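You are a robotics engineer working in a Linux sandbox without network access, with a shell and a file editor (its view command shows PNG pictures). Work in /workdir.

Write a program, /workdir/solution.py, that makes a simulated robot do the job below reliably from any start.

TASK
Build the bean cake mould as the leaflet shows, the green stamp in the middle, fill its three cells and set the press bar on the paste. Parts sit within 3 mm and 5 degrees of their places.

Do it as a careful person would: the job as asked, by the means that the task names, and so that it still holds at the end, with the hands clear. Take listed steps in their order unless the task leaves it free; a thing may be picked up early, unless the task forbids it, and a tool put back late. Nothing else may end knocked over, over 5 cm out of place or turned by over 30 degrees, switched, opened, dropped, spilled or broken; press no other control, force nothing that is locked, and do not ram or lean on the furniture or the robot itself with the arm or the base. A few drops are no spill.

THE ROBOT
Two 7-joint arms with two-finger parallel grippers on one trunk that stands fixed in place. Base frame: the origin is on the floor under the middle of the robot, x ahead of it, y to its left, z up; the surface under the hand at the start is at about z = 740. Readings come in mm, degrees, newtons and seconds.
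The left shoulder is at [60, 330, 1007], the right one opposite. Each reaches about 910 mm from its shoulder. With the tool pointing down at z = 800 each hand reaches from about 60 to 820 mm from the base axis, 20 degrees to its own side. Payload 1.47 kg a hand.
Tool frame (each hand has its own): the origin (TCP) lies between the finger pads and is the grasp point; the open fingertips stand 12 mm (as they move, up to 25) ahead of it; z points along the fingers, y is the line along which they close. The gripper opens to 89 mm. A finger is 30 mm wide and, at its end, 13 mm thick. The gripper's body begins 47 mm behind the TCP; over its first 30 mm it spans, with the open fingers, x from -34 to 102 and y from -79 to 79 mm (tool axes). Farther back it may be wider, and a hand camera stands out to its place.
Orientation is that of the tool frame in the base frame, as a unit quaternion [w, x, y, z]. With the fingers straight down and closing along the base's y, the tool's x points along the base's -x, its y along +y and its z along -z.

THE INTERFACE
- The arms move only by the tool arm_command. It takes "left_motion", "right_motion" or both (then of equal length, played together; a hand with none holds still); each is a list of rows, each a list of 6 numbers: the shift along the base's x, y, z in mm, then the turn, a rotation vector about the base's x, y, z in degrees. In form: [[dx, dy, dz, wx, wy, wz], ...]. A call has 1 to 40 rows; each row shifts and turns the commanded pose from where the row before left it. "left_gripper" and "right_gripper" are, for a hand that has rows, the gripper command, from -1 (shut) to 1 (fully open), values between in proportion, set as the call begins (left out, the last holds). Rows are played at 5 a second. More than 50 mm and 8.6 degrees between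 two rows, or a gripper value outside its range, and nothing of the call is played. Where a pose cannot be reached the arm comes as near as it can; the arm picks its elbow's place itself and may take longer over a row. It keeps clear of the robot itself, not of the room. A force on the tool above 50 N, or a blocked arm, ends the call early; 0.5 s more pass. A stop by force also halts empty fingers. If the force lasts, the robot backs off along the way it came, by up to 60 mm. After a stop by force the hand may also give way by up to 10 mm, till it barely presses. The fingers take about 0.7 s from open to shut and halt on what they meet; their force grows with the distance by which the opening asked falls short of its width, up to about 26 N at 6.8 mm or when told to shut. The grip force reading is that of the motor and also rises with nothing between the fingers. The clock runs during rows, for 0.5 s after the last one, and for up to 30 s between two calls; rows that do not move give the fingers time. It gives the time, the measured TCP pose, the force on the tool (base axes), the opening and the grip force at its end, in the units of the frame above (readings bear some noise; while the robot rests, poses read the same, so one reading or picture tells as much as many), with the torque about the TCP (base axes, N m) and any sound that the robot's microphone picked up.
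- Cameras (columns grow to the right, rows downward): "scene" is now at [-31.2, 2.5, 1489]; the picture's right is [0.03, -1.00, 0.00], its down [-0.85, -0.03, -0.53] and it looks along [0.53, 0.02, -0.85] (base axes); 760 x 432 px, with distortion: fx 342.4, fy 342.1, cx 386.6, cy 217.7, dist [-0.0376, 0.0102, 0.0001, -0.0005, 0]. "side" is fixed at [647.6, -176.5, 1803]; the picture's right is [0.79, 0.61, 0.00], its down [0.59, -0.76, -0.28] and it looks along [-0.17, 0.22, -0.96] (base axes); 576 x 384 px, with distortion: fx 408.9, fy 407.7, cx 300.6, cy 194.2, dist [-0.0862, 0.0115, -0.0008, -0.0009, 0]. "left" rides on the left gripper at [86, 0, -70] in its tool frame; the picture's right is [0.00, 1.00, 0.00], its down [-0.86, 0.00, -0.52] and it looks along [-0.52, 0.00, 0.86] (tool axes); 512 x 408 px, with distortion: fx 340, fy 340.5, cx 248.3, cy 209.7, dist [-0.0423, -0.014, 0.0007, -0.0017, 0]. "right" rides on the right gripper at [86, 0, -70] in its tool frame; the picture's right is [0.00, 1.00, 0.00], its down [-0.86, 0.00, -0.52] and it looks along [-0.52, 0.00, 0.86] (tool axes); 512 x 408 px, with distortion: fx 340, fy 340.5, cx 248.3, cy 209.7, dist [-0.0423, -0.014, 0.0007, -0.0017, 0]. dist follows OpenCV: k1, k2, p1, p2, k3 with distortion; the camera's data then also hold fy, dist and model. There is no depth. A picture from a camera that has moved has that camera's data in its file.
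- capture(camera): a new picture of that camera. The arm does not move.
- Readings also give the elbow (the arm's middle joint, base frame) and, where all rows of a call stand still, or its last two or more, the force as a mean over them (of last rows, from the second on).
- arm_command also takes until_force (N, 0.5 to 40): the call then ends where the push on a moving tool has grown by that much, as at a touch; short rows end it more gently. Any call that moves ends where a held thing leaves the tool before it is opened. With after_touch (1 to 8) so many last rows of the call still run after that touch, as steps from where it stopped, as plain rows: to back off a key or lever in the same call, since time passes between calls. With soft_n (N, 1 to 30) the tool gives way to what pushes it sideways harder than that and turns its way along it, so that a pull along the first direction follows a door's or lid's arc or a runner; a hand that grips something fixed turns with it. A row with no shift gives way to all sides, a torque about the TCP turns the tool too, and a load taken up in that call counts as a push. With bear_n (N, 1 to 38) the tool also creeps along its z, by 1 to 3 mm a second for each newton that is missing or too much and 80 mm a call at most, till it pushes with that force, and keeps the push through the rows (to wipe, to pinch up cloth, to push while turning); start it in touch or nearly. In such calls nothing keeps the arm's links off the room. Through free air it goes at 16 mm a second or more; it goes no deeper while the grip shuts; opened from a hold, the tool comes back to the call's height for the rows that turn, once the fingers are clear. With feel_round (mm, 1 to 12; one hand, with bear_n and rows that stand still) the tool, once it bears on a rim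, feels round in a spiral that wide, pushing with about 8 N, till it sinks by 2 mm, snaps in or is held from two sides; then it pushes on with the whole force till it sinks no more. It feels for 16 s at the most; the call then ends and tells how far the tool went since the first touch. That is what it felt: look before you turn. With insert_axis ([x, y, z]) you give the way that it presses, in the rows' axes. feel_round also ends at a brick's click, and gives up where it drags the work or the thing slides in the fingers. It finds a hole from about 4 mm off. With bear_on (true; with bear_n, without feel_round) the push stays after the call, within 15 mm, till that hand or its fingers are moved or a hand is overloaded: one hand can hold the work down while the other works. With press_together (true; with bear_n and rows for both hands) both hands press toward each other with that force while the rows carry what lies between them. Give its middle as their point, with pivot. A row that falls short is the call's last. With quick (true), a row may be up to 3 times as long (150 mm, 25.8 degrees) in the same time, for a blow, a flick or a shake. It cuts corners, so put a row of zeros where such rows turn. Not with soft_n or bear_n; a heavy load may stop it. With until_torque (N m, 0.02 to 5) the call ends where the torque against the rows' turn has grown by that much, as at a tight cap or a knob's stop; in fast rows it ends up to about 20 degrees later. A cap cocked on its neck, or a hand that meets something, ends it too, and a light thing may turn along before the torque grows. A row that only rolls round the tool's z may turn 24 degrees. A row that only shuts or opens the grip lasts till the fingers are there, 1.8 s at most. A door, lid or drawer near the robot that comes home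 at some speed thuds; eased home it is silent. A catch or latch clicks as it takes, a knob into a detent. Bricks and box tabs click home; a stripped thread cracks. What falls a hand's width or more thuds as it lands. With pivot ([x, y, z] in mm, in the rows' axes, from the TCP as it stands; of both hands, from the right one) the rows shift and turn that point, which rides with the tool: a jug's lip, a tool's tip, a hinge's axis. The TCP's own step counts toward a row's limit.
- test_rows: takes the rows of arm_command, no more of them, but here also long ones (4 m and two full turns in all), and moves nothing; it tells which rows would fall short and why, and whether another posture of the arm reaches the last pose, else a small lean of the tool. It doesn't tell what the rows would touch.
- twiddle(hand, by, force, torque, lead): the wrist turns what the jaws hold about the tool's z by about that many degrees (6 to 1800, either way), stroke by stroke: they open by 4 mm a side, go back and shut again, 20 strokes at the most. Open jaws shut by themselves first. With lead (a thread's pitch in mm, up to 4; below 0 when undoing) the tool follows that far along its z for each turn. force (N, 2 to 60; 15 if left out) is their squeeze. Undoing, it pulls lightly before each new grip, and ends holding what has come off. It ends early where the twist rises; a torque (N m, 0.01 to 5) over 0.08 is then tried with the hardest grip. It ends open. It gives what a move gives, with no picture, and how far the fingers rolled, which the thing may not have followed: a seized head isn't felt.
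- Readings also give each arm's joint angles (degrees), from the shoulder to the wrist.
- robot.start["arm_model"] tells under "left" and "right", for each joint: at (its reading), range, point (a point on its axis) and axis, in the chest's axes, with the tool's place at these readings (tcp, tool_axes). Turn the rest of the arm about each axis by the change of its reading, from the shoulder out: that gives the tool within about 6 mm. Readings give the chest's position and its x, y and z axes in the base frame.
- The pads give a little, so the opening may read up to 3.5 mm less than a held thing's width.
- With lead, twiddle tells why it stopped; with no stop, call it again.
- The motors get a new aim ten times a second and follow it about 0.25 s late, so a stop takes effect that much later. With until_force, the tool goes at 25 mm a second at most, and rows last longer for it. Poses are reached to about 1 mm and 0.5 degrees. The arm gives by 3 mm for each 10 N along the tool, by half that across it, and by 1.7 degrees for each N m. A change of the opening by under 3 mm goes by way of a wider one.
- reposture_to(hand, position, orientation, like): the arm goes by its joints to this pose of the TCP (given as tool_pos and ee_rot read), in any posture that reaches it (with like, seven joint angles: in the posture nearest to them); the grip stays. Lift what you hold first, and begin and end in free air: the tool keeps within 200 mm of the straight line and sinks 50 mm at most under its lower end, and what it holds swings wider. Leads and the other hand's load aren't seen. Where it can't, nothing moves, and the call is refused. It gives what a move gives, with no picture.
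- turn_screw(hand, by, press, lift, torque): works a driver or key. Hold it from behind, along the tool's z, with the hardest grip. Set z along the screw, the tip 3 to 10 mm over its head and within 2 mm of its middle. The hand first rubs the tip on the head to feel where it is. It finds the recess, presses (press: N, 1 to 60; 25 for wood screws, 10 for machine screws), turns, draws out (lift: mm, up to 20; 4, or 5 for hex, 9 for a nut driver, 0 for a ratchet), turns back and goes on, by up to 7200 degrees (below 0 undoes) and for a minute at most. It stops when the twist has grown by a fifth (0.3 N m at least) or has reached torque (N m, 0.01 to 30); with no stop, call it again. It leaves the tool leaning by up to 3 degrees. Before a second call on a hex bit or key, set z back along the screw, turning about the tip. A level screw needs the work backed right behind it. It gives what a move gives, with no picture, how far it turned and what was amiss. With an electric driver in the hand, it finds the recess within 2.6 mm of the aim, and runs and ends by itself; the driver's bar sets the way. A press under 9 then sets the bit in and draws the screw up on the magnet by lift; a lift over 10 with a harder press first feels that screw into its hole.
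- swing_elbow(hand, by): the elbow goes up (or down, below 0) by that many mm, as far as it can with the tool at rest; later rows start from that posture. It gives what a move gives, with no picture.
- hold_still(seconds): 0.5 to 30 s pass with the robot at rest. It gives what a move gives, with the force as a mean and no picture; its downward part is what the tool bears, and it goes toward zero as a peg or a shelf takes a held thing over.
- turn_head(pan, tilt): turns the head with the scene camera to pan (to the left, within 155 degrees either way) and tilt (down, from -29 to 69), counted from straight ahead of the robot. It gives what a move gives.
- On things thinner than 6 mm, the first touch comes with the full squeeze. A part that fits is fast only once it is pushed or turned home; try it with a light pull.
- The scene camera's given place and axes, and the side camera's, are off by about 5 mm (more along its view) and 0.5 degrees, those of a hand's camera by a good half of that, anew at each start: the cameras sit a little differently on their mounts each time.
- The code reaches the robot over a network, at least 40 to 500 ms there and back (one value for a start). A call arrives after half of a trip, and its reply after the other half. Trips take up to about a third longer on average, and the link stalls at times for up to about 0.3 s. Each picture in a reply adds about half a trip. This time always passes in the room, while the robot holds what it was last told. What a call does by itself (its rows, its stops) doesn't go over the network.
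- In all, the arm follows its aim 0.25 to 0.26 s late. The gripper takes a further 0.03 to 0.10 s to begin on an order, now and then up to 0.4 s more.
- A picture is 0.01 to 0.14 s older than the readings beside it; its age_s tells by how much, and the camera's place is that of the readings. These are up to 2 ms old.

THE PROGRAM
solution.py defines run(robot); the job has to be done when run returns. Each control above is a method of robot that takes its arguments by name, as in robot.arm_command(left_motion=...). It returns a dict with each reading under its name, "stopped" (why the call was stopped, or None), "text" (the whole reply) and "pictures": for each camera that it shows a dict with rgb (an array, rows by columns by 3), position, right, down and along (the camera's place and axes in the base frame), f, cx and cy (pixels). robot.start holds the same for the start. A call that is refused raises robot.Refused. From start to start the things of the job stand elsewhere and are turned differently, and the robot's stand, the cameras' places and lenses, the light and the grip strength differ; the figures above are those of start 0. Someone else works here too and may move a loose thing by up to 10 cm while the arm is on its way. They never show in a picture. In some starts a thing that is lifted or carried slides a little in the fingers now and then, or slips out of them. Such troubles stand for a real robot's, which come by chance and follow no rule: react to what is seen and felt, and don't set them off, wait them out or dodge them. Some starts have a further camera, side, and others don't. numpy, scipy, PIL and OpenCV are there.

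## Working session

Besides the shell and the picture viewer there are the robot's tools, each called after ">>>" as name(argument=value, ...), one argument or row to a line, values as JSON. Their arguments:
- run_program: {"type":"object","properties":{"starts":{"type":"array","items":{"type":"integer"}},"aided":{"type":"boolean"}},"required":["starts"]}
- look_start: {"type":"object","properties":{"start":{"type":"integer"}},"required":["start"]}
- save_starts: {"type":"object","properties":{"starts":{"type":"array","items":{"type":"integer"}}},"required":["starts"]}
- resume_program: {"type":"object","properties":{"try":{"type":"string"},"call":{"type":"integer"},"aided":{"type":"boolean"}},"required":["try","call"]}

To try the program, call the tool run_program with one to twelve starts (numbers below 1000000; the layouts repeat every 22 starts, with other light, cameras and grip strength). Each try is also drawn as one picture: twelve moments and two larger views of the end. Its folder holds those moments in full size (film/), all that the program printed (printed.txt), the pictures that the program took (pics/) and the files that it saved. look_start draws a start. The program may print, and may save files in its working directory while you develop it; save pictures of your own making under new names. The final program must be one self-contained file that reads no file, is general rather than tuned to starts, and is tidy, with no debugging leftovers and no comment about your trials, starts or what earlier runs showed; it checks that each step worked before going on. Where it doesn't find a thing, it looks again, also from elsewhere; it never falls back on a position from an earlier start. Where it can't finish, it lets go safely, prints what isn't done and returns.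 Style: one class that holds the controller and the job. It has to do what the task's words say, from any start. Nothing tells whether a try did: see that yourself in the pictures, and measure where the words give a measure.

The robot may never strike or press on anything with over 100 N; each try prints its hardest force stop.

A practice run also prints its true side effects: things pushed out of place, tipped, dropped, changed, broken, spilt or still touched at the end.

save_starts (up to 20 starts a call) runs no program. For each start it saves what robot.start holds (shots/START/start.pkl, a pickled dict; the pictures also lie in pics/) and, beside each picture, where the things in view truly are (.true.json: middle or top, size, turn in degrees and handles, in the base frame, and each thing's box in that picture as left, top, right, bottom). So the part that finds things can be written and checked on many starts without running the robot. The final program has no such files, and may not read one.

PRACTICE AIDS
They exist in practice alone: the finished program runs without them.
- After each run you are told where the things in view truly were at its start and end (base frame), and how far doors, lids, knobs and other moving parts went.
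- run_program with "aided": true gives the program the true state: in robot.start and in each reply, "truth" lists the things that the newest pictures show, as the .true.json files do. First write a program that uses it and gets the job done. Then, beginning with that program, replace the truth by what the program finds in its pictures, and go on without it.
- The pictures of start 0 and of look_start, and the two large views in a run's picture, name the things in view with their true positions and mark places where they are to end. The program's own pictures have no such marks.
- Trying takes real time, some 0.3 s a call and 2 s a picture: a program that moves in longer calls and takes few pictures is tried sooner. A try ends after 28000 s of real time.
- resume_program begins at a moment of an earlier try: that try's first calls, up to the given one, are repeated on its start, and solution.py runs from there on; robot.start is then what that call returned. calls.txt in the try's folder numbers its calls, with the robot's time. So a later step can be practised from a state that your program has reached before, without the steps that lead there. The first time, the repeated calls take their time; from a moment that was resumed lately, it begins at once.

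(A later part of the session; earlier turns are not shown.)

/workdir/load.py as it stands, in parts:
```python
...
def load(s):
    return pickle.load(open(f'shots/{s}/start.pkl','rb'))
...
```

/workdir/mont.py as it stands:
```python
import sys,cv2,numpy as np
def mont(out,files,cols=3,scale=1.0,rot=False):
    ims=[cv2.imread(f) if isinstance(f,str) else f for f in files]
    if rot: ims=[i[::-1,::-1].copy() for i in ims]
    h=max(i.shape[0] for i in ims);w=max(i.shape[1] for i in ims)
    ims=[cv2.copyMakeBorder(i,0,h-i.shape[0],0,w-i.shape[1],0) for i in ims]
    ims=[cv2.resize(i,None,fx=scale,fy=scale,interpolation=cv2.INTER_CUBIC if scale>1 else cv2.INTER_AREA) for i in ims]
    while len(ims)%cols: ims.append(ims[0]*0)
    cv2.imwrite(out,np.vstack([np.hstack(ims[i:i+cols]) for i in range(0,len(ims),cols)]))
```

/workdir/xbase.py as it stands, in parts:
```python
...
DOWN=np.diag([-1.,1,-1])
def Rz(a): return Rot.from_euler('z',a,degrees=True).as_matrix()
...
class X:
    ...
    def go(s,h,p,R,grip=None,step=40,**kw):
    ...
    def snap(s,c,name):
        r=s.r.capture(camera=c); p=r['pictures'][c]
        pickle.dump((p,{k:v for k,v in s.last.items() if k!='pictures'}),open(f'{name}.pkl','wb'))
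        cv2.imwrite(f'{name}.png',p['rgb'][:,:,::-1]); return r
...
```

View /workdir/pics/a.png

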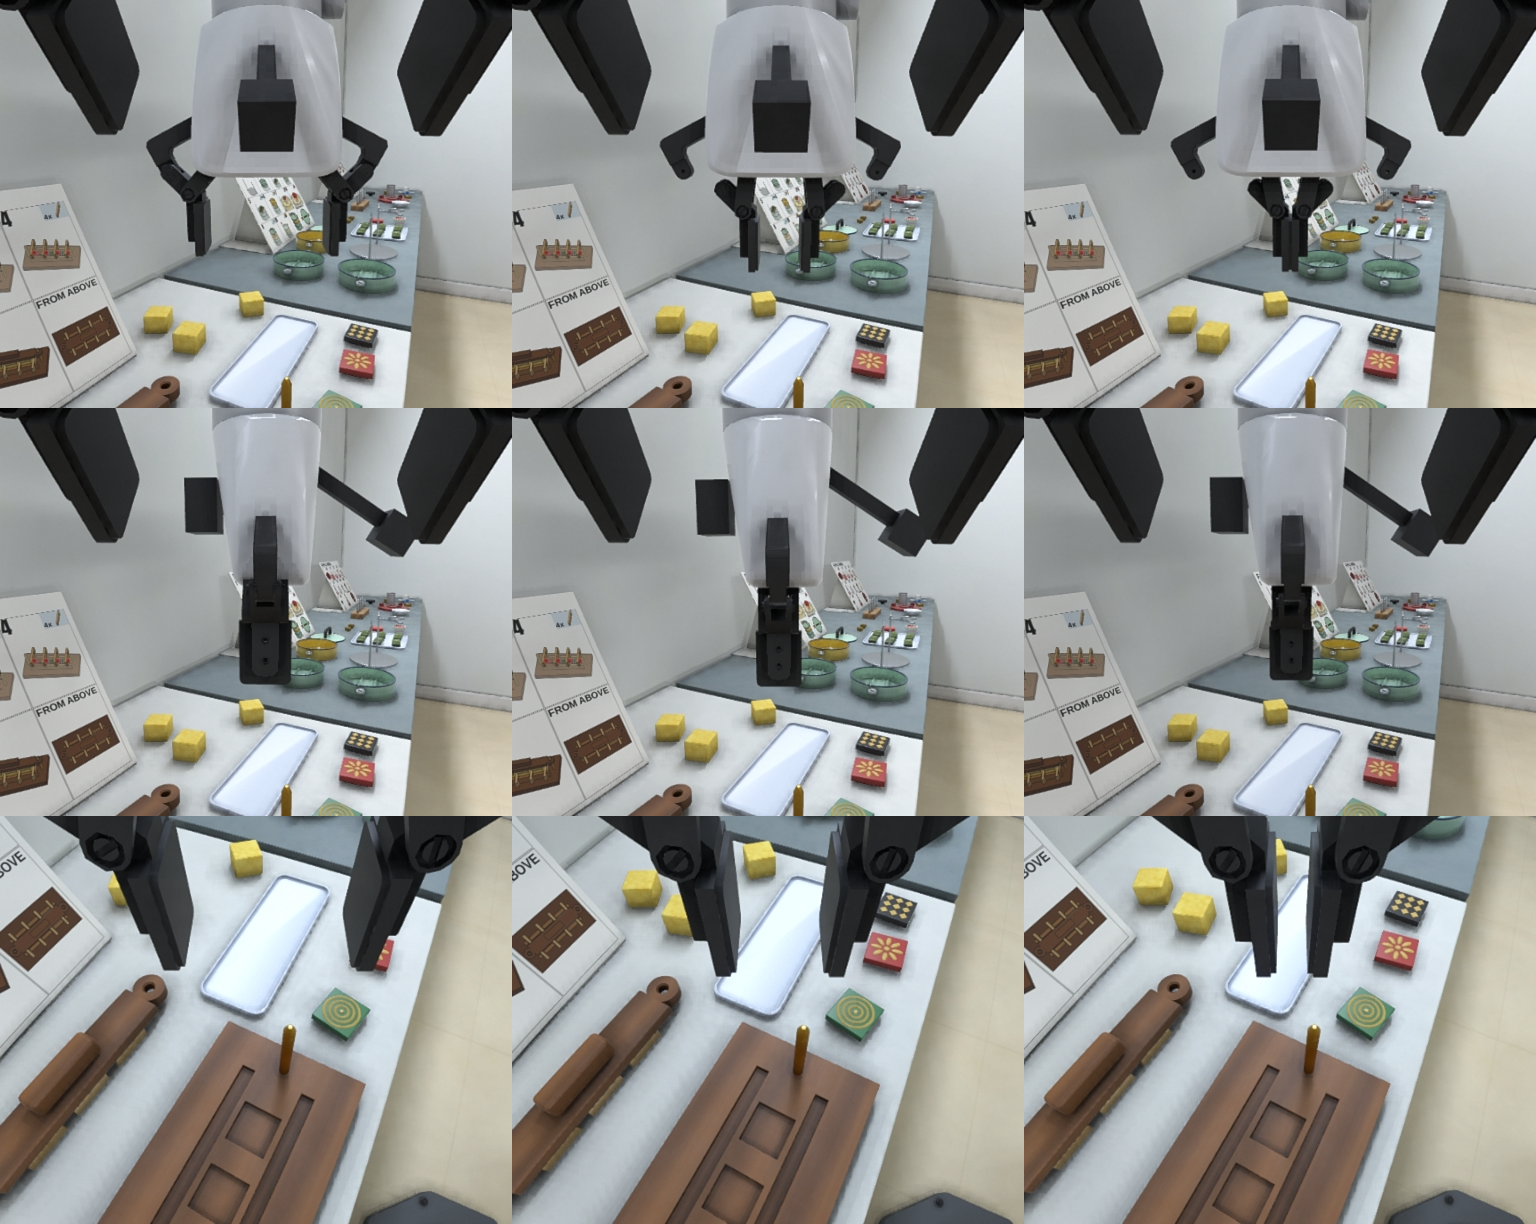

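```bash
cd /workdir; cat > off.py <<'E'
import pickle,numpy as np,cv2,itertools
from scipy.spatial.transform import Rotation as Rot
from scipy.optimize import least_squares
from mont import mont
np.set_printoptions(precision=2,suppress=True,linewidth=200)
def T(p=(0,0,0),R=None):
    M=np.eye(4);M[:3,3]=p
    if R is not None:M[:3,:3]=R
    return M
def X6(v): return T(v[:3],Rot.from_rotvec(v[3:6],degrees=True).as_matrix())
def ap(M,P): return P@M[:3,:3].T+M[:3,3]
inv=np.linalg.inv
class V:
    def __init__(s,f):
        p,r=pickle.load(open(f,'rb'));s.p=p;s.r=r
        s.M=T(p['position'],Rot.from_matrix(np.array([p['right'],p['down'],p['along']]).T).as_matrix())
        s.im=p['rgb'].astype(np.float32)
        g=cv2.blur(s.im,(3,3)); dark=((g.max(2)<62)&(g.max(2)-g.min(2)<9)).astype(np.uint8); dark[:230]=0
        s.dark=cv2.dilate(cv2.morphologyEx(dark,cv2.MORPH_OPEN,np.ones((7,7))),np.ones((11,11)))
    def proj(s,Q):
        p=s.p;x=Q[:,0]/Q[:,2];y=Q[:,1]/Q[:,2];k1,k2,p1,p2,k3=p['dist'];r=x*x+y*y;g=1+k1*r+k2*r*r
        return np.c_[p['f']*(x*g+2*p1*x*y+p2*(r+2*x*x))+p['cx'],p['fy']*(y*g+p1*(r+2*y*y)+2*p2*x*y)+p['cy']]
    def back(s,uv,z,M=None):
        M=s.M if M is None else M;p=s.p
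        K=np.array([[p['f'],0,p['cx']],[0,p['fy'],p['cy']],[0,0,1]])
        n=cv2.undistortPoints(np.array(uv,float).reshape(-1,1,2),K,p['dist']).reshape(-1,2)
        d=np.c_[n,np.ones(len(n))]@M[:3,:3].T
        return M[:3,3]+d*((z-M[2,3])/d[:,2])[:,None]
def inside(B,P): return ((P[:,None]>B[None,:,0])&(P[:,None]<B[None,:,1])).all(2).any(1)
def samples(B,step=3):
    out=[]
    for b,(lo,hi) in enumerate(B):
        for a in range(3):
            i,j=(a+1)%3,(a+2)%3;n=max(1,int((hi[a]-lo[a]-2)/step))
            for si,sj in itertools.product((0,1),(0,1)):
                f=np.zeros((n,3));f[:,a]=(np.arange(n)+.8)/(n+.6);f[:,i]=si;f[:,j]=sj
                P=lo+f*(hi-lo);n1=np.eye(3)[i]*(2*si-1);n2=np.eye(3)[j]*(2*sj-1)
                ok=~(inside(B,P+.1*(n1-n2))|inside(B,P+.1*(n2-n1))|inside(B,P+.1*(n1+n2)))
                out+=[(b,*ff,*np.eye(3)[a],*n1,*n2) for ff in f[ok]]
    return np.array(out)
def blocked(B,P,c):
    d=c-P;d=np.where(abs(d)<1e-9,1e-9,d)
    t0=(B[None,:,0]+.05-P[:,None])/d[:,None];t1=(B[None,:,1]-.05-P[:,None])/d[:,None]
    a=np.minimum(t0,t1).max(2);b=np.maximum(t0,t1).min(2)
    return ((b>a)&(b>0)&(a<1)).any(1)
def points(model,S,c):
    B,rad,cyl=model;b=S[:,0].astype(int);P=B[b,0]+S[:,1:4]*(B[b,1]-B[b,0]);t,n1,n2=S[:,4:7],S[:,7:10],S[:,10:13]
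    d=c-P;d/=np.linalg.norm(d,axis=1)[:,None];a1=(d*n1).sum(1);a2=(d*n2).sum(1)
    sil=(a1>0)!=(a2>0);n=np.where(sil[:,None],abs(a2)[:,None]*n1+abs(a1)[:,None]*n2,n1+n2);n/=np.linalg.norm(n,axis=1)[:,None]
    r=rad[b][:,None];Pr=P+r*(n-n1-n2);vis=(np.maximum(a1,a2)>0.05)
    Ps=[Pr];ts=[t];vs=[vis];P0=[P];ss=[sil]
    for x,y,r,z0,z1,rim in cyl:
        u=np.array([-(c[1]-y),c[0]-x,0]);u/=np.linalg.norm(u)
        if rim<2:
          for sg in(1,-1):
            Q=np.c_[np.full(15,x),np.full(15,y),np.linspace(z0+2,z1-2,15)]+sg*r*u
            Ps.append(Q);P0.append(Q);ts.append(np.tile([0,0,1.],(15,1)));vs.append(np.ones(15,bool));ss.append(vs[-1])
        if rim:
            a=np.arange(24)*np.pi/12;Q=np.c_[x+r*np.cos(a),y+r*np.sin(a),np.full(24,z1)]
            Ps.append(Q);P0.append(Q);ts.append(np.c_[-np.sin(a),np.cos(a),0*a]);vs.append(np.ones(24,bool));ss.append(vs[-1])
    return [np.concatenate(k) for k in (Ps,ts,vs,P0,ss)]
def measure(v,uv,nv,rng):
    o=np.arange(-rng-1,rng+1.01,.25);tv=np.c_[-nv[:,1],nv[:,0]];pr=0
    for k in(-1,0,1):
        q=(uv+k*tv)[:,None]+o[None,:,None]*nv[:,None];pr=pr+cv2.remap(v.im,q[...,0].astype(np.float32),q[...,1].astype(np.float32),cv2.INTER_CUBIC)/3
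    g=np.linalg.norm(pr[:,4:]-pr[:,:-4],axis=2);o=o[2:-2]
    pk=(g[:,1:-1]>=g[:,2:])&(g[:,1:-1]>g[:,:-2]);sc=pk*np.sqrt(g[:,1:-1])*np.exp(-.5*(o[1:-1]/(rng*.7))**2);k=sc.argmax(1)+1;i=np.arange(len(k))
    a,b,c=g[i,k-1],g[i,k],g[i,k+1]
    return o[k]+.25*np.clip(.5*(a-c)/np.minimum(a-2*b+c,-1e-6),-1,1),b*(sc.max(1)>0)
def fit(views,fn,x0,rngs=(8,5,3,2,2),prior=None,step=3,silonly=False):
    x=np.array(x0,float);S=samples(fn(x)[0][0],step)
    for rng in rngs:
        model,Ms=fn(x);obs=[]
        for v,M in zip(views,Ms):
            c=inv(M)[:3,3];P,t,vis,P0,sil=points(model,S,c);Q=ap(M,P);uv=v.proj(Q);tv=v.proj(ap(M,P+.1*t))-uv;tv/=np.linalg.norm(tv,axis=1)[:,None];nv=np.c_[-tv[:,1],tv[:,0]]
            ok=vis&~blocked(model[0],P0,c)&(Q[:,2]>10)&(uv>5).all(1)&(uv<[506,402]).all(1)&(abs(Q[:,:2]/Q[:,2:])<1).all(1)
            ok[ok]=v.dark[uv[ok,1].astype(int),uv[ok,0].astype(int)]==0
            if silonly: ok&=sil
            d,g=measure(v,uv[ok],nv[ok],rng);idx=np.where(ok)[0];k=g>5
            obs.append((idx[k],(uv[ok]+d[:,None]*nv[ok])[k],nv[ok][k],np.minimum(1,g[k]/30)*np.where(sil[ok][k],1,.5)))
        def res(x,parts=False):
            model,Ms=fn(x);r=[]
            for v,M,(i,uv,nv,w) in zip(views,Ms,obs):
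                P=points(model,S,inv(M)[:3,3])[0][i];r.append(((v.proj(ap(M,P))-uv)*nv).sum(1)*(1 if parts else w))
            if parts:return r
            return np.concatenate(r+([(x-x0)*prior] if prior is not None else []))
        x=least_squares(res,x,loss='cauchy',f_scale=rng*.15,max_nfev=15,diff_step=None).x
    r=res(x,True);print('med',np.array([np.median(abs(k)) for k in r]))
    return x,obs,r
def draw(v,ob,r,z=3):
    im=cv2.resize(v.p['rgb'][:,:,::-1],None,fx=z,fy=z,interpolation=cv2.INTER_CUBIC)
    uv=ob[1]+ob[2]*r[:,None]
    for q,e in zip(uv,r): cv2.circle(im,tuple(((q+.5)*z).astype(int)),1,(0,255,0) if abs(e)<.5 else (0,0,255),-1)
    lo=np.maximum(uv.min(0)-15,0)*z;hi=(uv.max(0)+15)*z
    return im[int(lo[1]):int(hi[1]),int(lo[0]):int(hi[0])][::-1,::-1]
def bx(x0,x1,y0,y1,z0,z1): return [[x0,y0,z0],[x1,y1,z1]]
E
cat > fb.py <<'E'
from off import *
d='runs/004_start8/'
vs=[V(d+f'B{h}{i}.pkl') for h in('right','left') for i in range(10)]
def board(p):
    H,gl,gw,gy,gd,pw,pit,pd,px,pr=p
    B=[bx(-145,145,-75,75,0,H-7)]
    for s in(1,-1):
        B+=[bx(*sorted((s*gl/2,s*145)),-75,75,H-7,H),bx(-gl/2,gl/2,*sorted((s*(gy+gw/2),s*75)),H-7,H),bx(-gl/2,gl/2,*sorted((s*(gy-gw/2),s*pw/2)),H-7,H)]
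        B+=[bx(*sorted((s*pw/2,s*(pit-pw/2))),-pw/2,pw/2,H-7,H),bx(*sorted((s*(pit+pw/2),s*gl/2)),-pw/2,pw/2,H-7,H)]
    return np.array(B,float),np.zeros(len(B)),[(s*px,0,pr,H+5,100,0) for s in(1,-1)]
def fn(x):
    W=T(x[:3],Rot.from_euler('z',x[3],degrees=True).as_matrix())
    return board(x[16:26]),[inv(v.M@X6(x[4:10] if i<10 else x[10:16]))@W for i,v in enumerate(vs)]
x0=[521,24,740,-92]+[0]*12+[22,218,14,31,6,38,60,5,125,5]
x,obs,r=fit(vs,fn,x0,rngs=(10,8,5,3,2,2),prior=np.full(26,.01),step=5)
print(x[:4],x[4:10],x[10:16],x[16:]);np.save('calib8.npy',x)
mont('pics/a.png',[draw(vs[i],obs[i],r[i],2) for i in(1,5,12,14)],2)
# per-view pose freedom
for i,v in enumerate(vs):
    m,Ms=fn(x)
    y,_,_=fit([v],lambda y:(m,[inv(X6(y))@Ms[i]]),np.zeros(6),rngs=(2,2),step=5)
    W=T(x[:3],Rot.from_euler('z',x[3],degrees=True).as_matrix());D=inv(Ms[i])@inv(X6(y))@Ms[i]
    print(i,y,'at board',ap(D,np.array([[0,0,22.]]))[0]-[0,0,22],Rot.from_matrix(D[:3,:3]).as_rotvec(degrees=True))
E
time python3 fb.py | grep -v "^med \[0...\]"
```

```text
med [0.4  0.22 0.15 0.24 0.32 0.18 0.8  0.56 0.49 0.1  0.16 0.32 0.22 0.35 0.14 0.24 0.15 0.19 0.42 0.13]
[521.17  24.04 741.78 -92.07] [ 1.79 -1.39 -3.8  -0.09  0.09 -0.2 ] [ 0.7   1.28  4.16  0.19  0.2  -0.15] [ 22.97 217.49  13.52  31.     6.    37.5   60.06   5.   122.13   4.87]
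med [0.1]
0 [ 0.43  1.18 -0.34  0.26  0.   -0.02] at board [ 0.08  0.52 -0.24] [ 0.15  0.21 -0.01]
1 [-0.55  0.76 -0.43  0.16  0.11 -0.12] at board [-0.03  0.22 -0.35] [ 0.16 -0.02 -0.16]
2 [-0.15  0.48 -0.2   0.11  0.01  0.03] at board [-0.12  0.1  -0.18] [ 0.11 -0.01  0.03]
3 [-0.18  0.58 -0.71  0.15 -0.02 -0.03] at board [-0.29  0.59 -0.41] [ 0.15  0.04 -0.  ]
med [0.1]
4 [-0.91  0.8  -0.33  0.14  0.08  0.03] at board [-0.28  0.45 -0.3 ] [ 0.05 -0.16 -0.02]
5 [-0.29  1.24 -0.21  0.21  0.04  0.02] at board [-0.06  0.07 -0.27] [-0.02 -0.22 -0.  ]
6 [-1.76  1.31 -0.18  0.31  0.47 -0.06] at board [ 0.39 -0.72 -0.13] [-0.45 -0.33 -0.12]
med [0.1]
7 [-0.23  1.39  0.16  0.13  0.05  0.04] at board [-0.58  0.46 -0.11] [-0.13 -0.05  0.02]
8 [-0.05  1.18  0.07  0.15  0.09  0.08] at board [-0.48  0.37 -0.1 ] [-0.17  0.08  0.05]
9 [-0.26  0.46  0.22  0.07  0.06  0.03] at board [-0.17  0.02  0.13] [-0.09 -0.01 -0.01]
med [0.1]
10 [ 0.71 -0.99  0.   -0.2  -0.12  0.07] at board [ 0.1  -0.06  0.01] [-0.08  0.2   0.12]
11 [ 1.03 -0.58  0.13 -0.18 -0.18 -0.02] at board [ 0.21 -0.29 -0.04] [-0.19  0.15  0.07]
12 [ 1.41 -0.59 -0.04 -0.13 -0.14 -0.01] at board [ 0.73 -0.02 -0.06] [-0.14  0.14  0.  ]
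13 [ 1.58 -0.65  0.09 -0.18 -0.17 -0.08] at board [ 0.82 -0.14 -0.05] [-0.19  0.17  0.07]
14 [ 1.02 -0.46  0.12 -0.1  -0.17 -0.07] at board [0.2  0.03 0.05] [-0.2   0.04  0.03]
15 [ 0.07 -0.01  0.33  0.02 -0.05 -0.03] at board [ 0.09 -0.17  0.33] [-0.06  0.02 -0.  ]
16 [ 0.23  0.29  0.12  0.07 -0.06  0.01] at board [-0.06 -0.09  0.12] [-0.06  0.07  0.01]
17 [-0.09 -0.6   0.09 -0.11 -0.02  0.  ] at board [ 0.18 -0.13  0.09] [ 0.07 -0.09  0.01]
18 [ 0.66 -0.87 -0.2  -0.1  -0.07  0.01] at board [-0.4  -0.4  -0.05] [ 0.09 -0.07  0.03]
19 [ 0.3  -0.47 -0.23 -0.04 -0.02  0.04] at board [-0.33  0.03 -0.1 ] [ 0.02 -0.04  0.05]
real	0m49.980s
user	0m50.444s
sys	0m0.586s
```

View /workdir/pics/a.png

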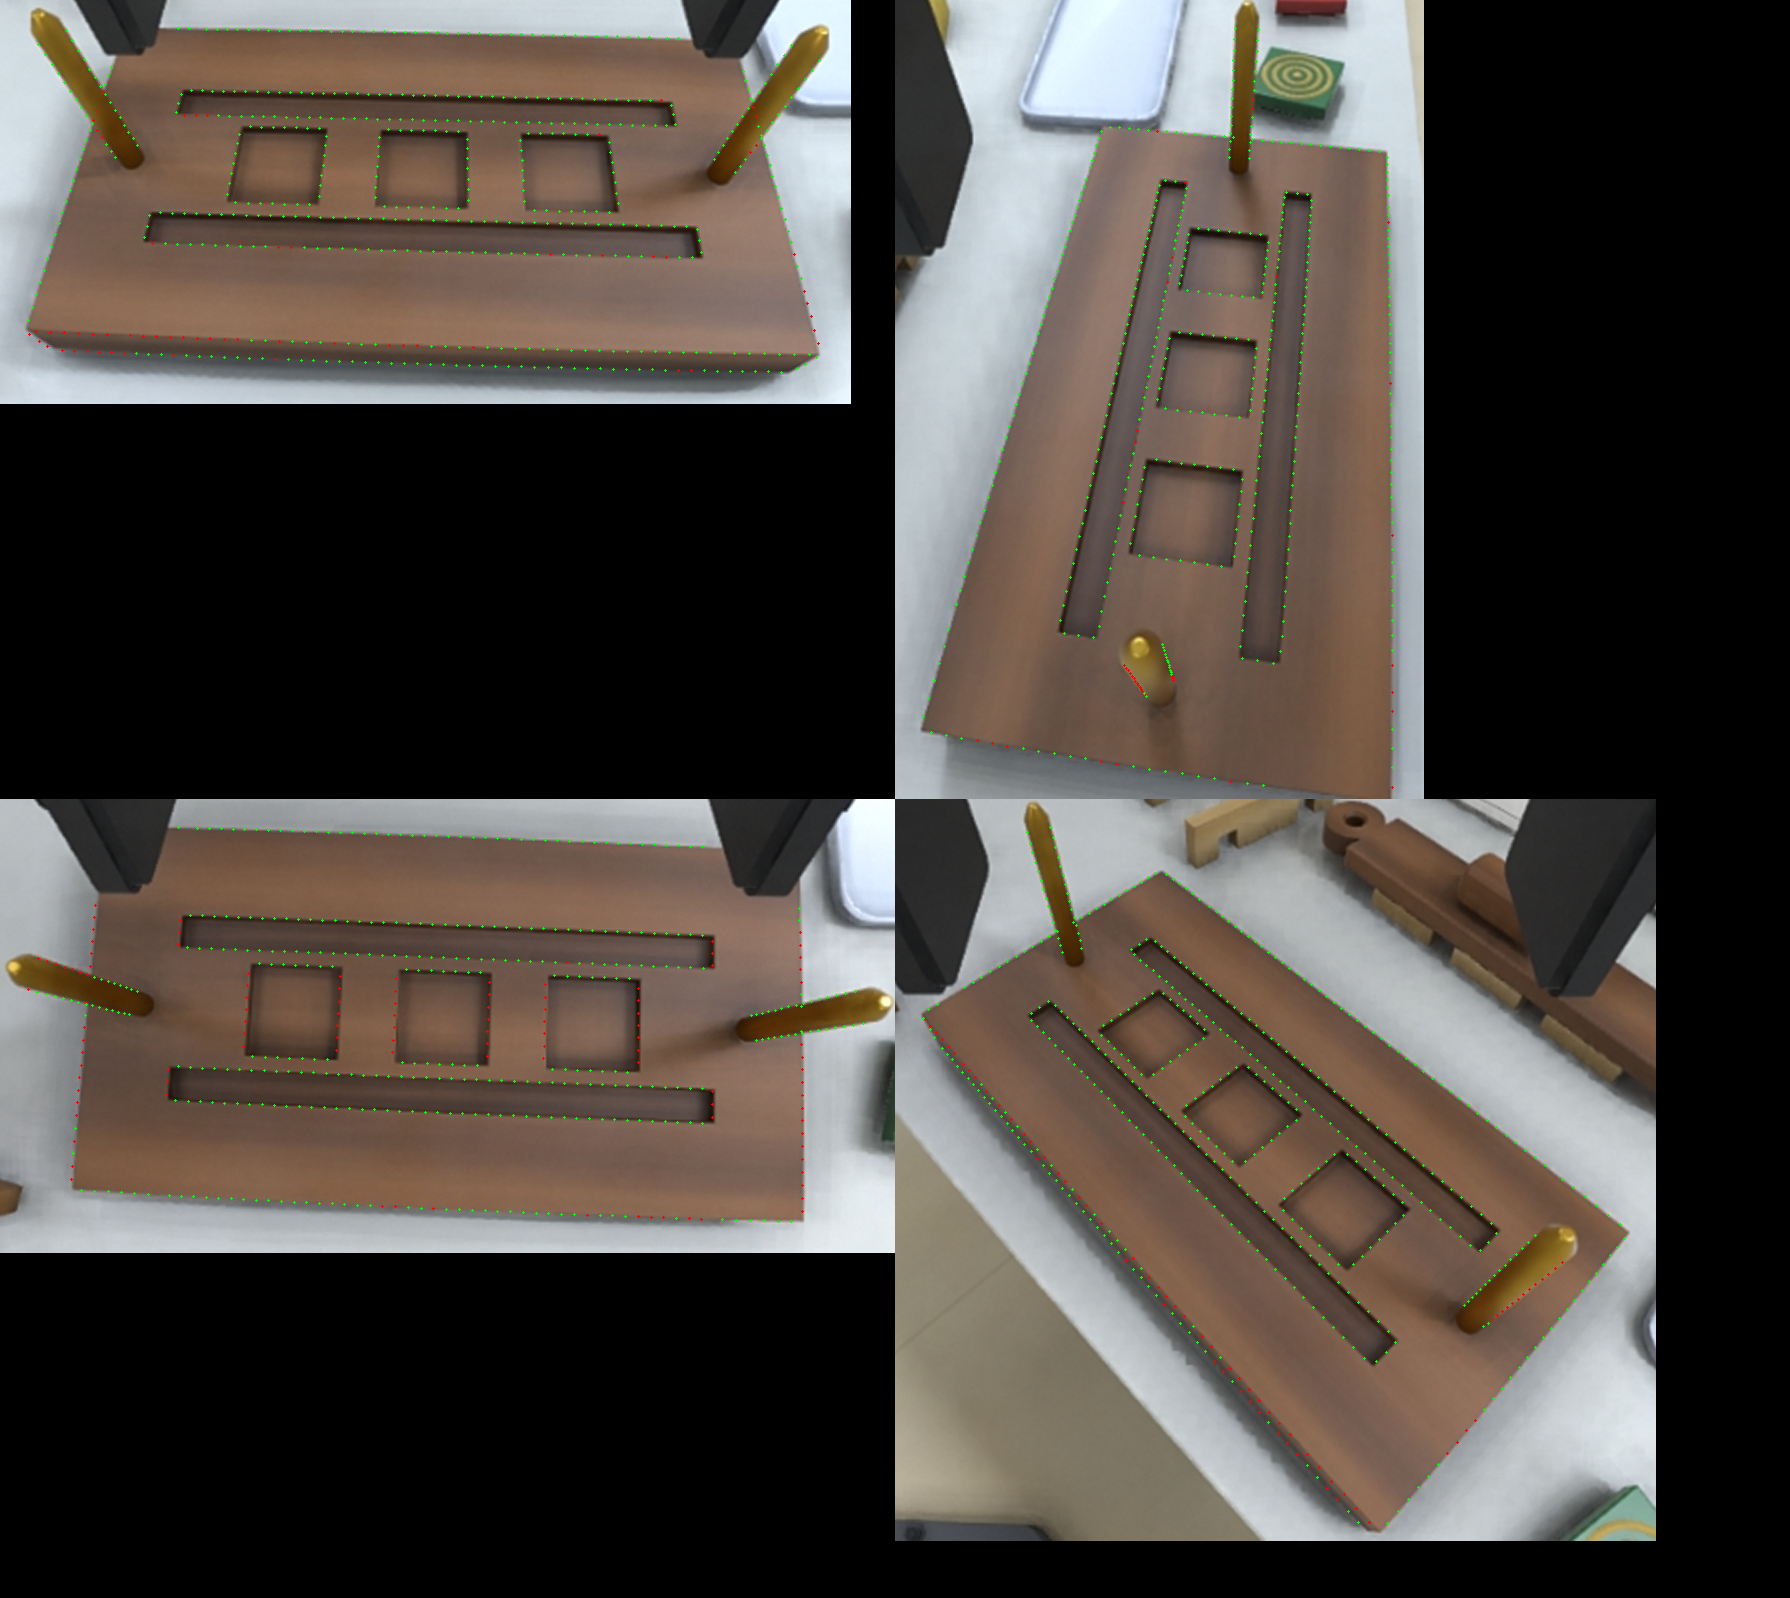

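```bash
cd /workdir; cat > fp.py <<'E'
from off import *
import sys
d='runs/004_start8/';cal=np.load('calib8.npy')
def rail(p):
    L,W,H,nw,nd,pit,r=p;e=[-L/2]+[c*pit+s*nw/2 for c in(-1.5,-.5,.5,1.5) for s in(-1,1)]+[L/2]
    B=[bx(-L/2,L/2,-W/2,W/2,0,H-nd)]+[bx(e[i],e[i+1],-W/2,W/2,H-nd,H) for i in range(0,10,2)]
    return np.array(B,float),np.full(6,r),[]
def slat(p):
    L,W,H,nw,nd,pit,r=p;e=[-L/2]+[c*pit+s*nw/2 for c in(-.5,.5) for s in(-1,1)]+[L/2]
    B=[bx(-L/2,L/2,-W/2,W/2,nd,H)]+[bx(e[i],e[i+1],-W/2,W/2,0,nd) for i in range(0,6,2)]
    return np.array(B,float),np.full(4,r),[]
def stamp(p):
    W,z0,z1,r=p
    return np.array([bx(-W/2,W/2,-W/2,W/2,z0,z1),bx(-1,1,-1,1,0,z0)],float),np.full(2,r),[]
def block(p):
    W,H,r=p
    return np.array([bx(-W/2,W/2,-W/2,W/2,0,H)],float),np.full(1,r),[]
def bar(p):
    L,W,z0,z1,hl,hw,H,r,hr,pw,ex,er,ir,pz=p
    B=[bx(-L/2,L/2,-W/2,W/2,z0,z1),bx(-hl/2,hl/2,-hw/2,hw/2,z1-8,H)]+[bx(c-pw/2,c+pw/2,-pw/2,pw/2,0,pz) for c in(-60,0,60)]
    return np.array(B,float),np.array([r,hr,.5,.5,.5]),[(s*ex,0,er,z0,z1,1) for s in(1,-1)]+[(s*ex,0,ir,z0,z1,2) for s in(1,-1)]
out=[]
for name,f,p0,pose,h in [('rail',rail,[216,12,35,11.5,12,60,.5],[468,313,740,-103],1),('slat',slat,[110,10,30,13.5,11,62,.5],[650,383,740,-104],1),('stamp',stamp,[47,5,13,.5],[489,-192,740,-14],0),('block',block,[42,34,2],[705,-386,740,40],0),('bar',bar,[212,40,14,30,80,24,50,2,5,44,122,18,8,10],[702,-1,740,-95],0)]:
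    if name not in sys.argv: continue
    vs=[V(d+f'{name}{i}.pkl') for i in range(6)];n=len(p0)
    def fn(x):
        W=T(x[:3],Rot.from_euler('z',x[3],degrees=True).as_matrix())
        return f(x[4:4+n]),[inv(v.M@X6(cal[4+6*h:10+6*h]))@W@X6(x[4+n+6*i:10+n+6*i]) for i,v in enumerate(vs)]
    x0=pose+p0+[0]*36
    x,obs,r=fit(vs,fn,x0,rngs=(10,8,5,4,3,2,2),prior=np.r_[np.full(4+n,.01),np.tile([.5,.5,.5,1.5,1.5,1.5],6)],step=2.5)
    print(name,x[:4],x[4:4+n])
    for i in((1,4) if name!='bar' else (1,3,4,5)):
        im=draw(vs[i],obs[i],r[i],3);s=min(1,800/im.shape[1],450/im.shape[0]);out.append(cv2.resize(im,None,fx=s,fy=s,interpolation=cv2.INTER_AREA))
mont('pics/a.png',out,2)
E
time python3 fp.py rail slat stamp block bar
```

```text
med [0.11 0.13 0.14 0.1  0.15 0.13]
rail [ 467.36  313.05  739.25 -103.49] [215.42  11.98  34.98  11.19  15.43  59.83   0.58]
med [0.09 0.11 0.14 0.09 0.08 0.12]
slat [ 649.88  382.5   739.62 -104.32] [109.8   10.03  29.94  13.17  15.3   61.98   0.68]
med [0.13 0.18 0.08 0.14 0.18 0.13]
stamp [ 488.97 -191.75  745.94  -14.16] [45.38 -1.37  6.09 -2.22]
med [0.2  0.23 0.15 0.31 0.1  0.12]
block [ 705.03 -385.7   739.23   39.82] [42.04 33.62  2.98]
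med [0.22 0.26 0.21 0.16 0.22 0.21]
bar [702.19  -0.61 731.08 -94.86] [215.48  43.82  20.3   34.16  79.35  21.22  58.23   1.76   4.6   44.11 121.88  17.89   7.41  21.53]
real	1m53.051s
user	1m57.527s
sys	0m0.603s
```

View /workdir/pics/a.png

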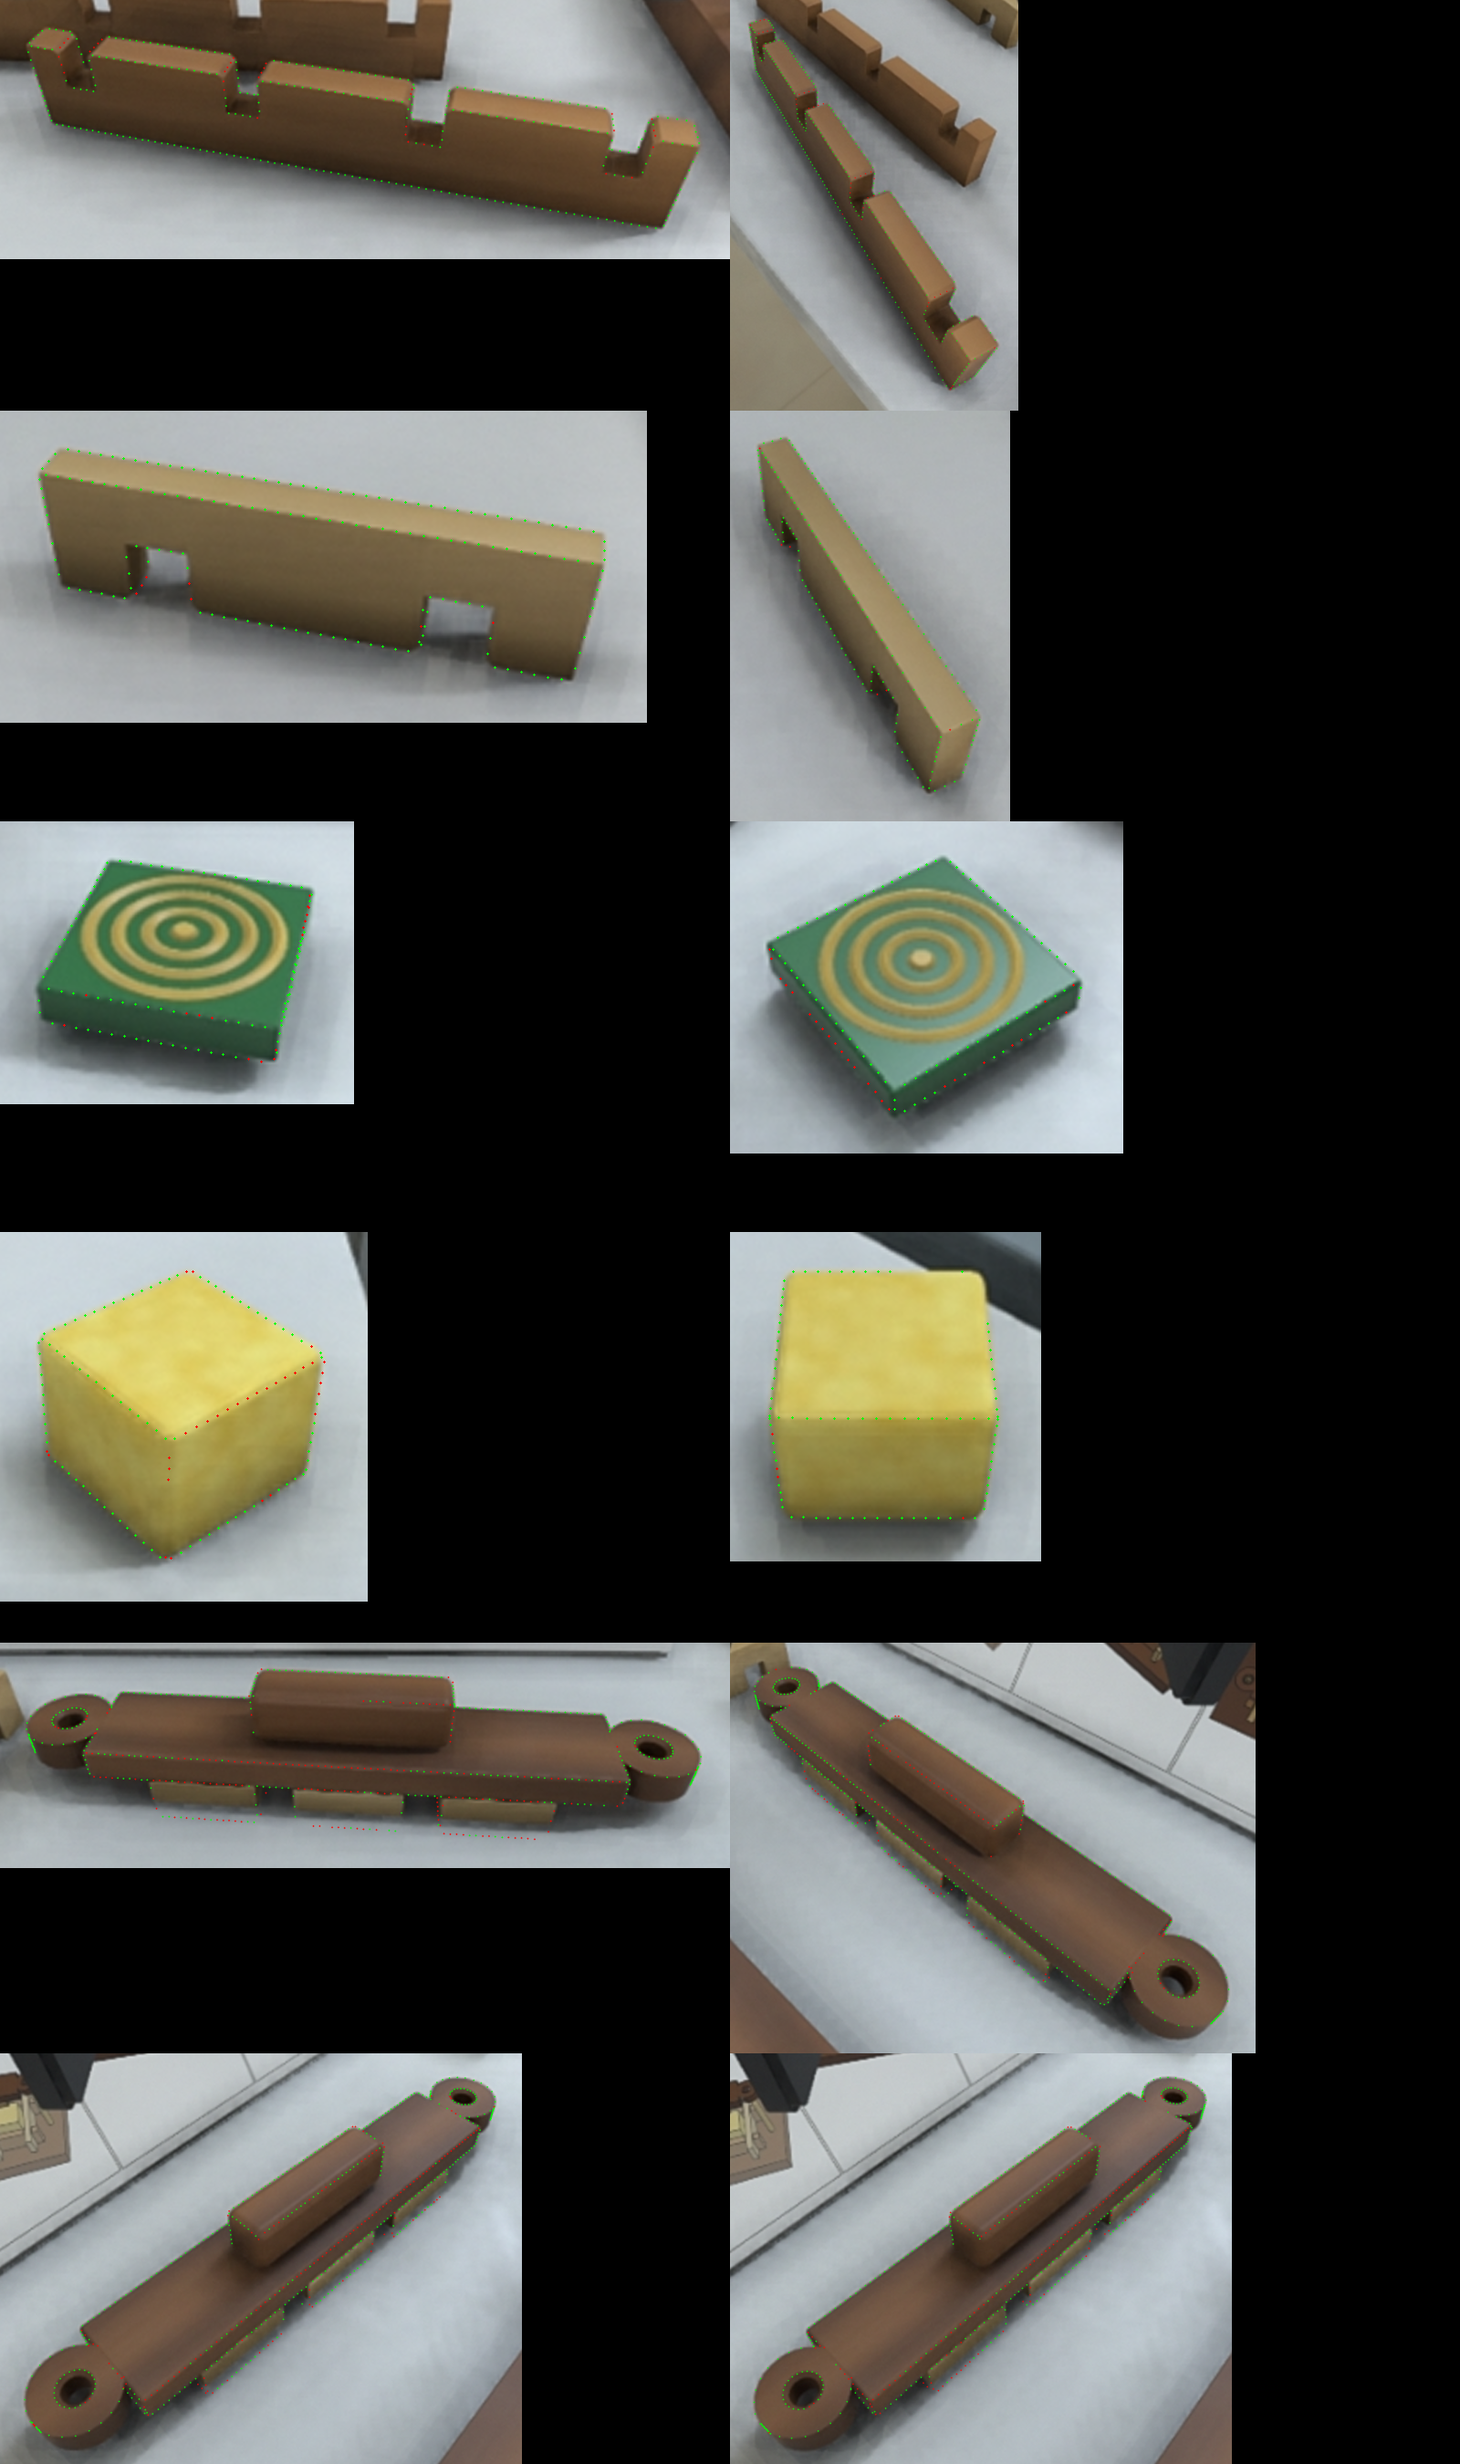

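```bash
cd /workdir; cat xbase.py > solution.py; cat >> solution.py <<'E'
def run(robot):
    x=X(robot)
    x.go('left',[400,400,1050],DOWN)
    R=Rz(-92)@DOWN
    x.go('right',[521,60,930],R)
    seq=[[0,0,0,0,0,0]]*2+[[0,0,-4,0,0,0]]*3+[[0,.3,0,0,0,0]]*4+[[0,-.3,0,0,0,0]]*4+[[.3,0,0,0,0,0]]*4+[[-.3,0,0,0,0,0]]*4+[[0,0,0,0,0,.15]]*4+[[0,0,0,0,0,-.15]]*4+[[0,0,10,0,0,0],[0,0,-10,0,0,0],[0,10,0,0,0,0],[0,-10,0,0,0,0],[10,0,0,0,0,0],[-10,0,0,0,0,0],[0,0,-30,0,0,0],[0,0,0,0,0,0],[0,0,30,0,0,0],[0,0,0,0,0,0]]
    pickle.dump(seq,open('seq.pkl','wb'))
    for i,r in enumerate(seq):
        x.last=robot.arm_command(right_motion=[r]); x.snap('right',f's{i}')
    print(robot.hold_still(seconds=1)['text'])
    x.go('right',[450,-100,950],R)
    x.go('right',[400,-120,800],R,grip=-0.75)
    for g in (-0.75,0.3,1):
        x.last=robot.arm_command(right_motion=[[0]*6]*5,right_gripper=g)
        x.go('right',[400,-120,772],R)
        r=x.last=robot.arm_command(right_motion=[[0,0,-1,0,0,0]]*30,until_force=3)
        print(g,r['stopped'],r['right_tool_pos'],r['right_wrist_force'],r['right_opening'],r['time_s'])
        for k in range(3):
            r=x.last=robot.arm_command(right_motion=[[0,0,-1,0,0,0],[0]*6,[0]*6])
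            print('   ',r['stopped'],r['right_tool_pos'],r['right_wrist_force'],r['right_moment'])
        x.go('right',[400,-120,785],R)
    print(r['text'])
    x.go('right',[400,-120,950],R)
    r=robot.swing_elbow(hand='right',by=200);print(r['text'][-700:])
    r=robot.reposture_to(hand='right',position=[500,-300,950],orientation=[0,0,1,0],like=[10,0,-10,110,0,70,-170]);print(r['text'])
E
```

```text
(no output)
```

>>> run_program(
  starts=[8],
)

```text
start 8: the program ran to its end; ended at 74 s after 107 calls; force stops 0; side effects: none; picture: runs/005_start8/film.png
truly, at the start (base frame, mm): mould board middle [521.0, 24.0, 796.0], turned -92.0 degrees; mould rail middle [468.0, 313.0, 757.0], turned -103.0 degrees; mould rail middle [529.0, 378.0, 757.0], turned -94.0 degrees; cross slat middle [829.0, 399.0, 755.0], turned 171.0 degrees; cross slat middle [650.0, 383.0, 755.0], turned -104.0 degrees; cross slat middle [691.0, 174.0, 755.0], turned 172.0 degrees; cross slat middle [712.0, 246.0, 755.0], turned 179.0 degrees; flower stamp middle [483.0, -296.0, 748.0], turned -175.0 degrees; ring stamp middle [489.0, -192.0, 748.0], turned -14.0 degrees; lattice stamp middle [491.0, -376.0, 748.0], turned 176.0 degrees; bean paste block middle [705.0, -386.0, 757.0], turned 40.0 degrees; bean paste block middle [827.0, -259.0, 757.0], turned 25.0 degrees; bean paste block middle [742.0, -237.0, 757.0], turned -167.0 degrees; press bar middle [702.0, -1.0, 765.0], turned -95.0 degrees; paste tray middle [609.0, -270.0, 744.0], turned -90.0 degrees
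truly, at the end (base frame, mm): mould board middle [522.0, 24.0, 796.0], turned -92.0 degrees; mould rail middle [468.0, 313.0, 757.0], turned -103.0 degrees; mould rail middle [529.0, 378.0, 757.0], turned -94.0 degrees; cross slat middle [829.0, 399.0, 755.0], turned 171.0 degrees; cross slat middle [650.0, 383.0, 755.0], turned -104.0 degrees; cross slat middle [691.0, 174.0, 755.0], turned 172.0 degrees; cross slat middle [712.0, 246.0, 755.0], turned 179.0 degrees; flower stamp middle [483.0, -296.0, 748.0], turned -175.0 degrees; ring stamp middle [489.0, -192.0, 748.0], turned -14.0 degrees; lattice stamp middle [491.0, -376.0, 748.0], turned 176.0 degrees; bean paste block middle [705.0, -386.0, 757.0], turned 40.0 degrees; bean paste block middle [827.0, -259.0, 757.0], turned 25.0 degrees; bean paste block middle [742.0, -237.0, 757.0], turned -167.0 degrees; press bar middle [702.0, -1.0, 765.0], turned -95.0 degrees; paste tray middle [609.0, -270.0, 744.0], turned -90.0 degrees; ribbed tin middle [524.0, -630.0, 759.0], turned -90.0 degrees
] err [-1.7  0.  -2.7] [-0.08  0.24  0.06] None [89.5, 13.6, -55.6, 142.8, 21.8, 31.6, -72.3]
time_s: 67.5
left_tool_pos: [398.3, 401.2, 1049.5]
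left_ee_rot: [0.0, 0.0, 1.0, 0.0]
left_wrist_force: [0.4, 0.7, 0.1]
left_mean force: [-0.24, -0.16, -0.06]
left_moment: [0.01, 0.0, 0.01]
left_opening: 88.7
left_grip_force: 0.0
left_joint angles: [33.9, -33.4, -35.0, 127.5, -18.6, 81.3, -173.5]
left_elbow: [-31.0, 425.4, 1275.6]
right_tool_pos: [404.7, -118.7, 774.9]
right_ee_rot: [0.006, 0.719, 0.695, 0.012]
right_wrist_force: [0.7, -0.1, 5.0]
right_mean force: [0.35, -1.1, 5.0]
right_moment: [0.02, -0.26, -0.03]
right_opening: 89.5
right_grip_force: 3.0
right_joint angles: [87.8, 15.3, -53.3, 143.1, 25.3, 28.3, -74.8]
right_elbow: [104.4, -224.4, 1279.1]
right joints allow a turn about the tool's z of: [280.0, -110.0]
chest position: [-0.1, 0.0, 1007.0]
chest axes: [[1.0, 0.0, 0.0001], [0.0, 1.0, 0.0], [-0.0001, 0.0, 1.0]]
head pan, tilt: [3.8, 48.9]
right [ 400 -120  950] err [-0.7 -1.4  0.8] [ 0.16 -0.    0.06] None [90.3, -22.2, -54.0, 132.3, -20.0, 62.6, -40.1]
0]
left_wrist_force: [0.1, -0.2, 0.0]
left_moment: [0.02, 0.0, -0.02]
left_opening: 88.7
left_grip_force: 0.0
left_joint angles: [33.9, -33.4, -35.0, 127.5, -18.6, 81.3, -173.5]
left_elbow: [-31.0, 425.4, 1275.6]
right_tool_pos: [399.6, -121.4, 950.5]
right_ee_rot: [-0.001, 0.719, 0.695, 0.0]
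right_wrist_force: [-0.2, -0.9, -0.7]
right_moment: [0.0, 0.03, 0.0]
right_opening: 88.6
right_grip_force: 0.0
right_joint angles: [84.2, -19.3, -48.8, 132.4, -16.2, 61.6, -43.1]
right_elbow: [93.7, -400.2, 1294.0]
right hand out of reach, approached as far as the arm can: row 1
chest position: [0.0, 0.0, 1007.0]
chest axes: [[1.0, 0.0, 0.0], [0.0, 1.0, 0.0], [0.0, 0.0, 1.0]]
head pan, tilt: [3.8, 48.9]
time_s: 74.2
left_tool_pos: [398.4, 401.2, 1049.5]
left_ee_rot: [0.0, 0.0, 1.0, 0.0]
left_wrist_force: [0.2, 0.3, 0.9]
left_moment: [-0.02, 0.01, -0.01]
left_opening: 88.7
left_grip_force: 0.1
left_joint angles: [33.9, -33.4, -35.0, 127.5, -18.6, 81.3, -173.5]
left_elbow: [-31.0, 425.4, 1275.6]
right_tool_pos: [500.1, -299.8, 949.9]
right_ee_rot: [0.0, 0.002, 1.0, 0.001]
right_wrist_force: [0.5, 0.3, -0.6]
right_moment: [-0.04, 0.0, 0.02]
right_opening: 88.6
right_grip_force: 0.1
right_joint angles: [30.9, -4.8, -26.4, 124.7, -2.4, 59.6, -174.0]
right_elbow: [90.8, -339.8, 1299.7]
chest position: [0.1, 0.0, 1007.0]
chest axes: [[1.0, 0.0, -0.0001], [0.0, 1.0, 0.0], [0.0001, 0.0, 1.0]]
head pan, tilt: [3.8, 48.9]
```

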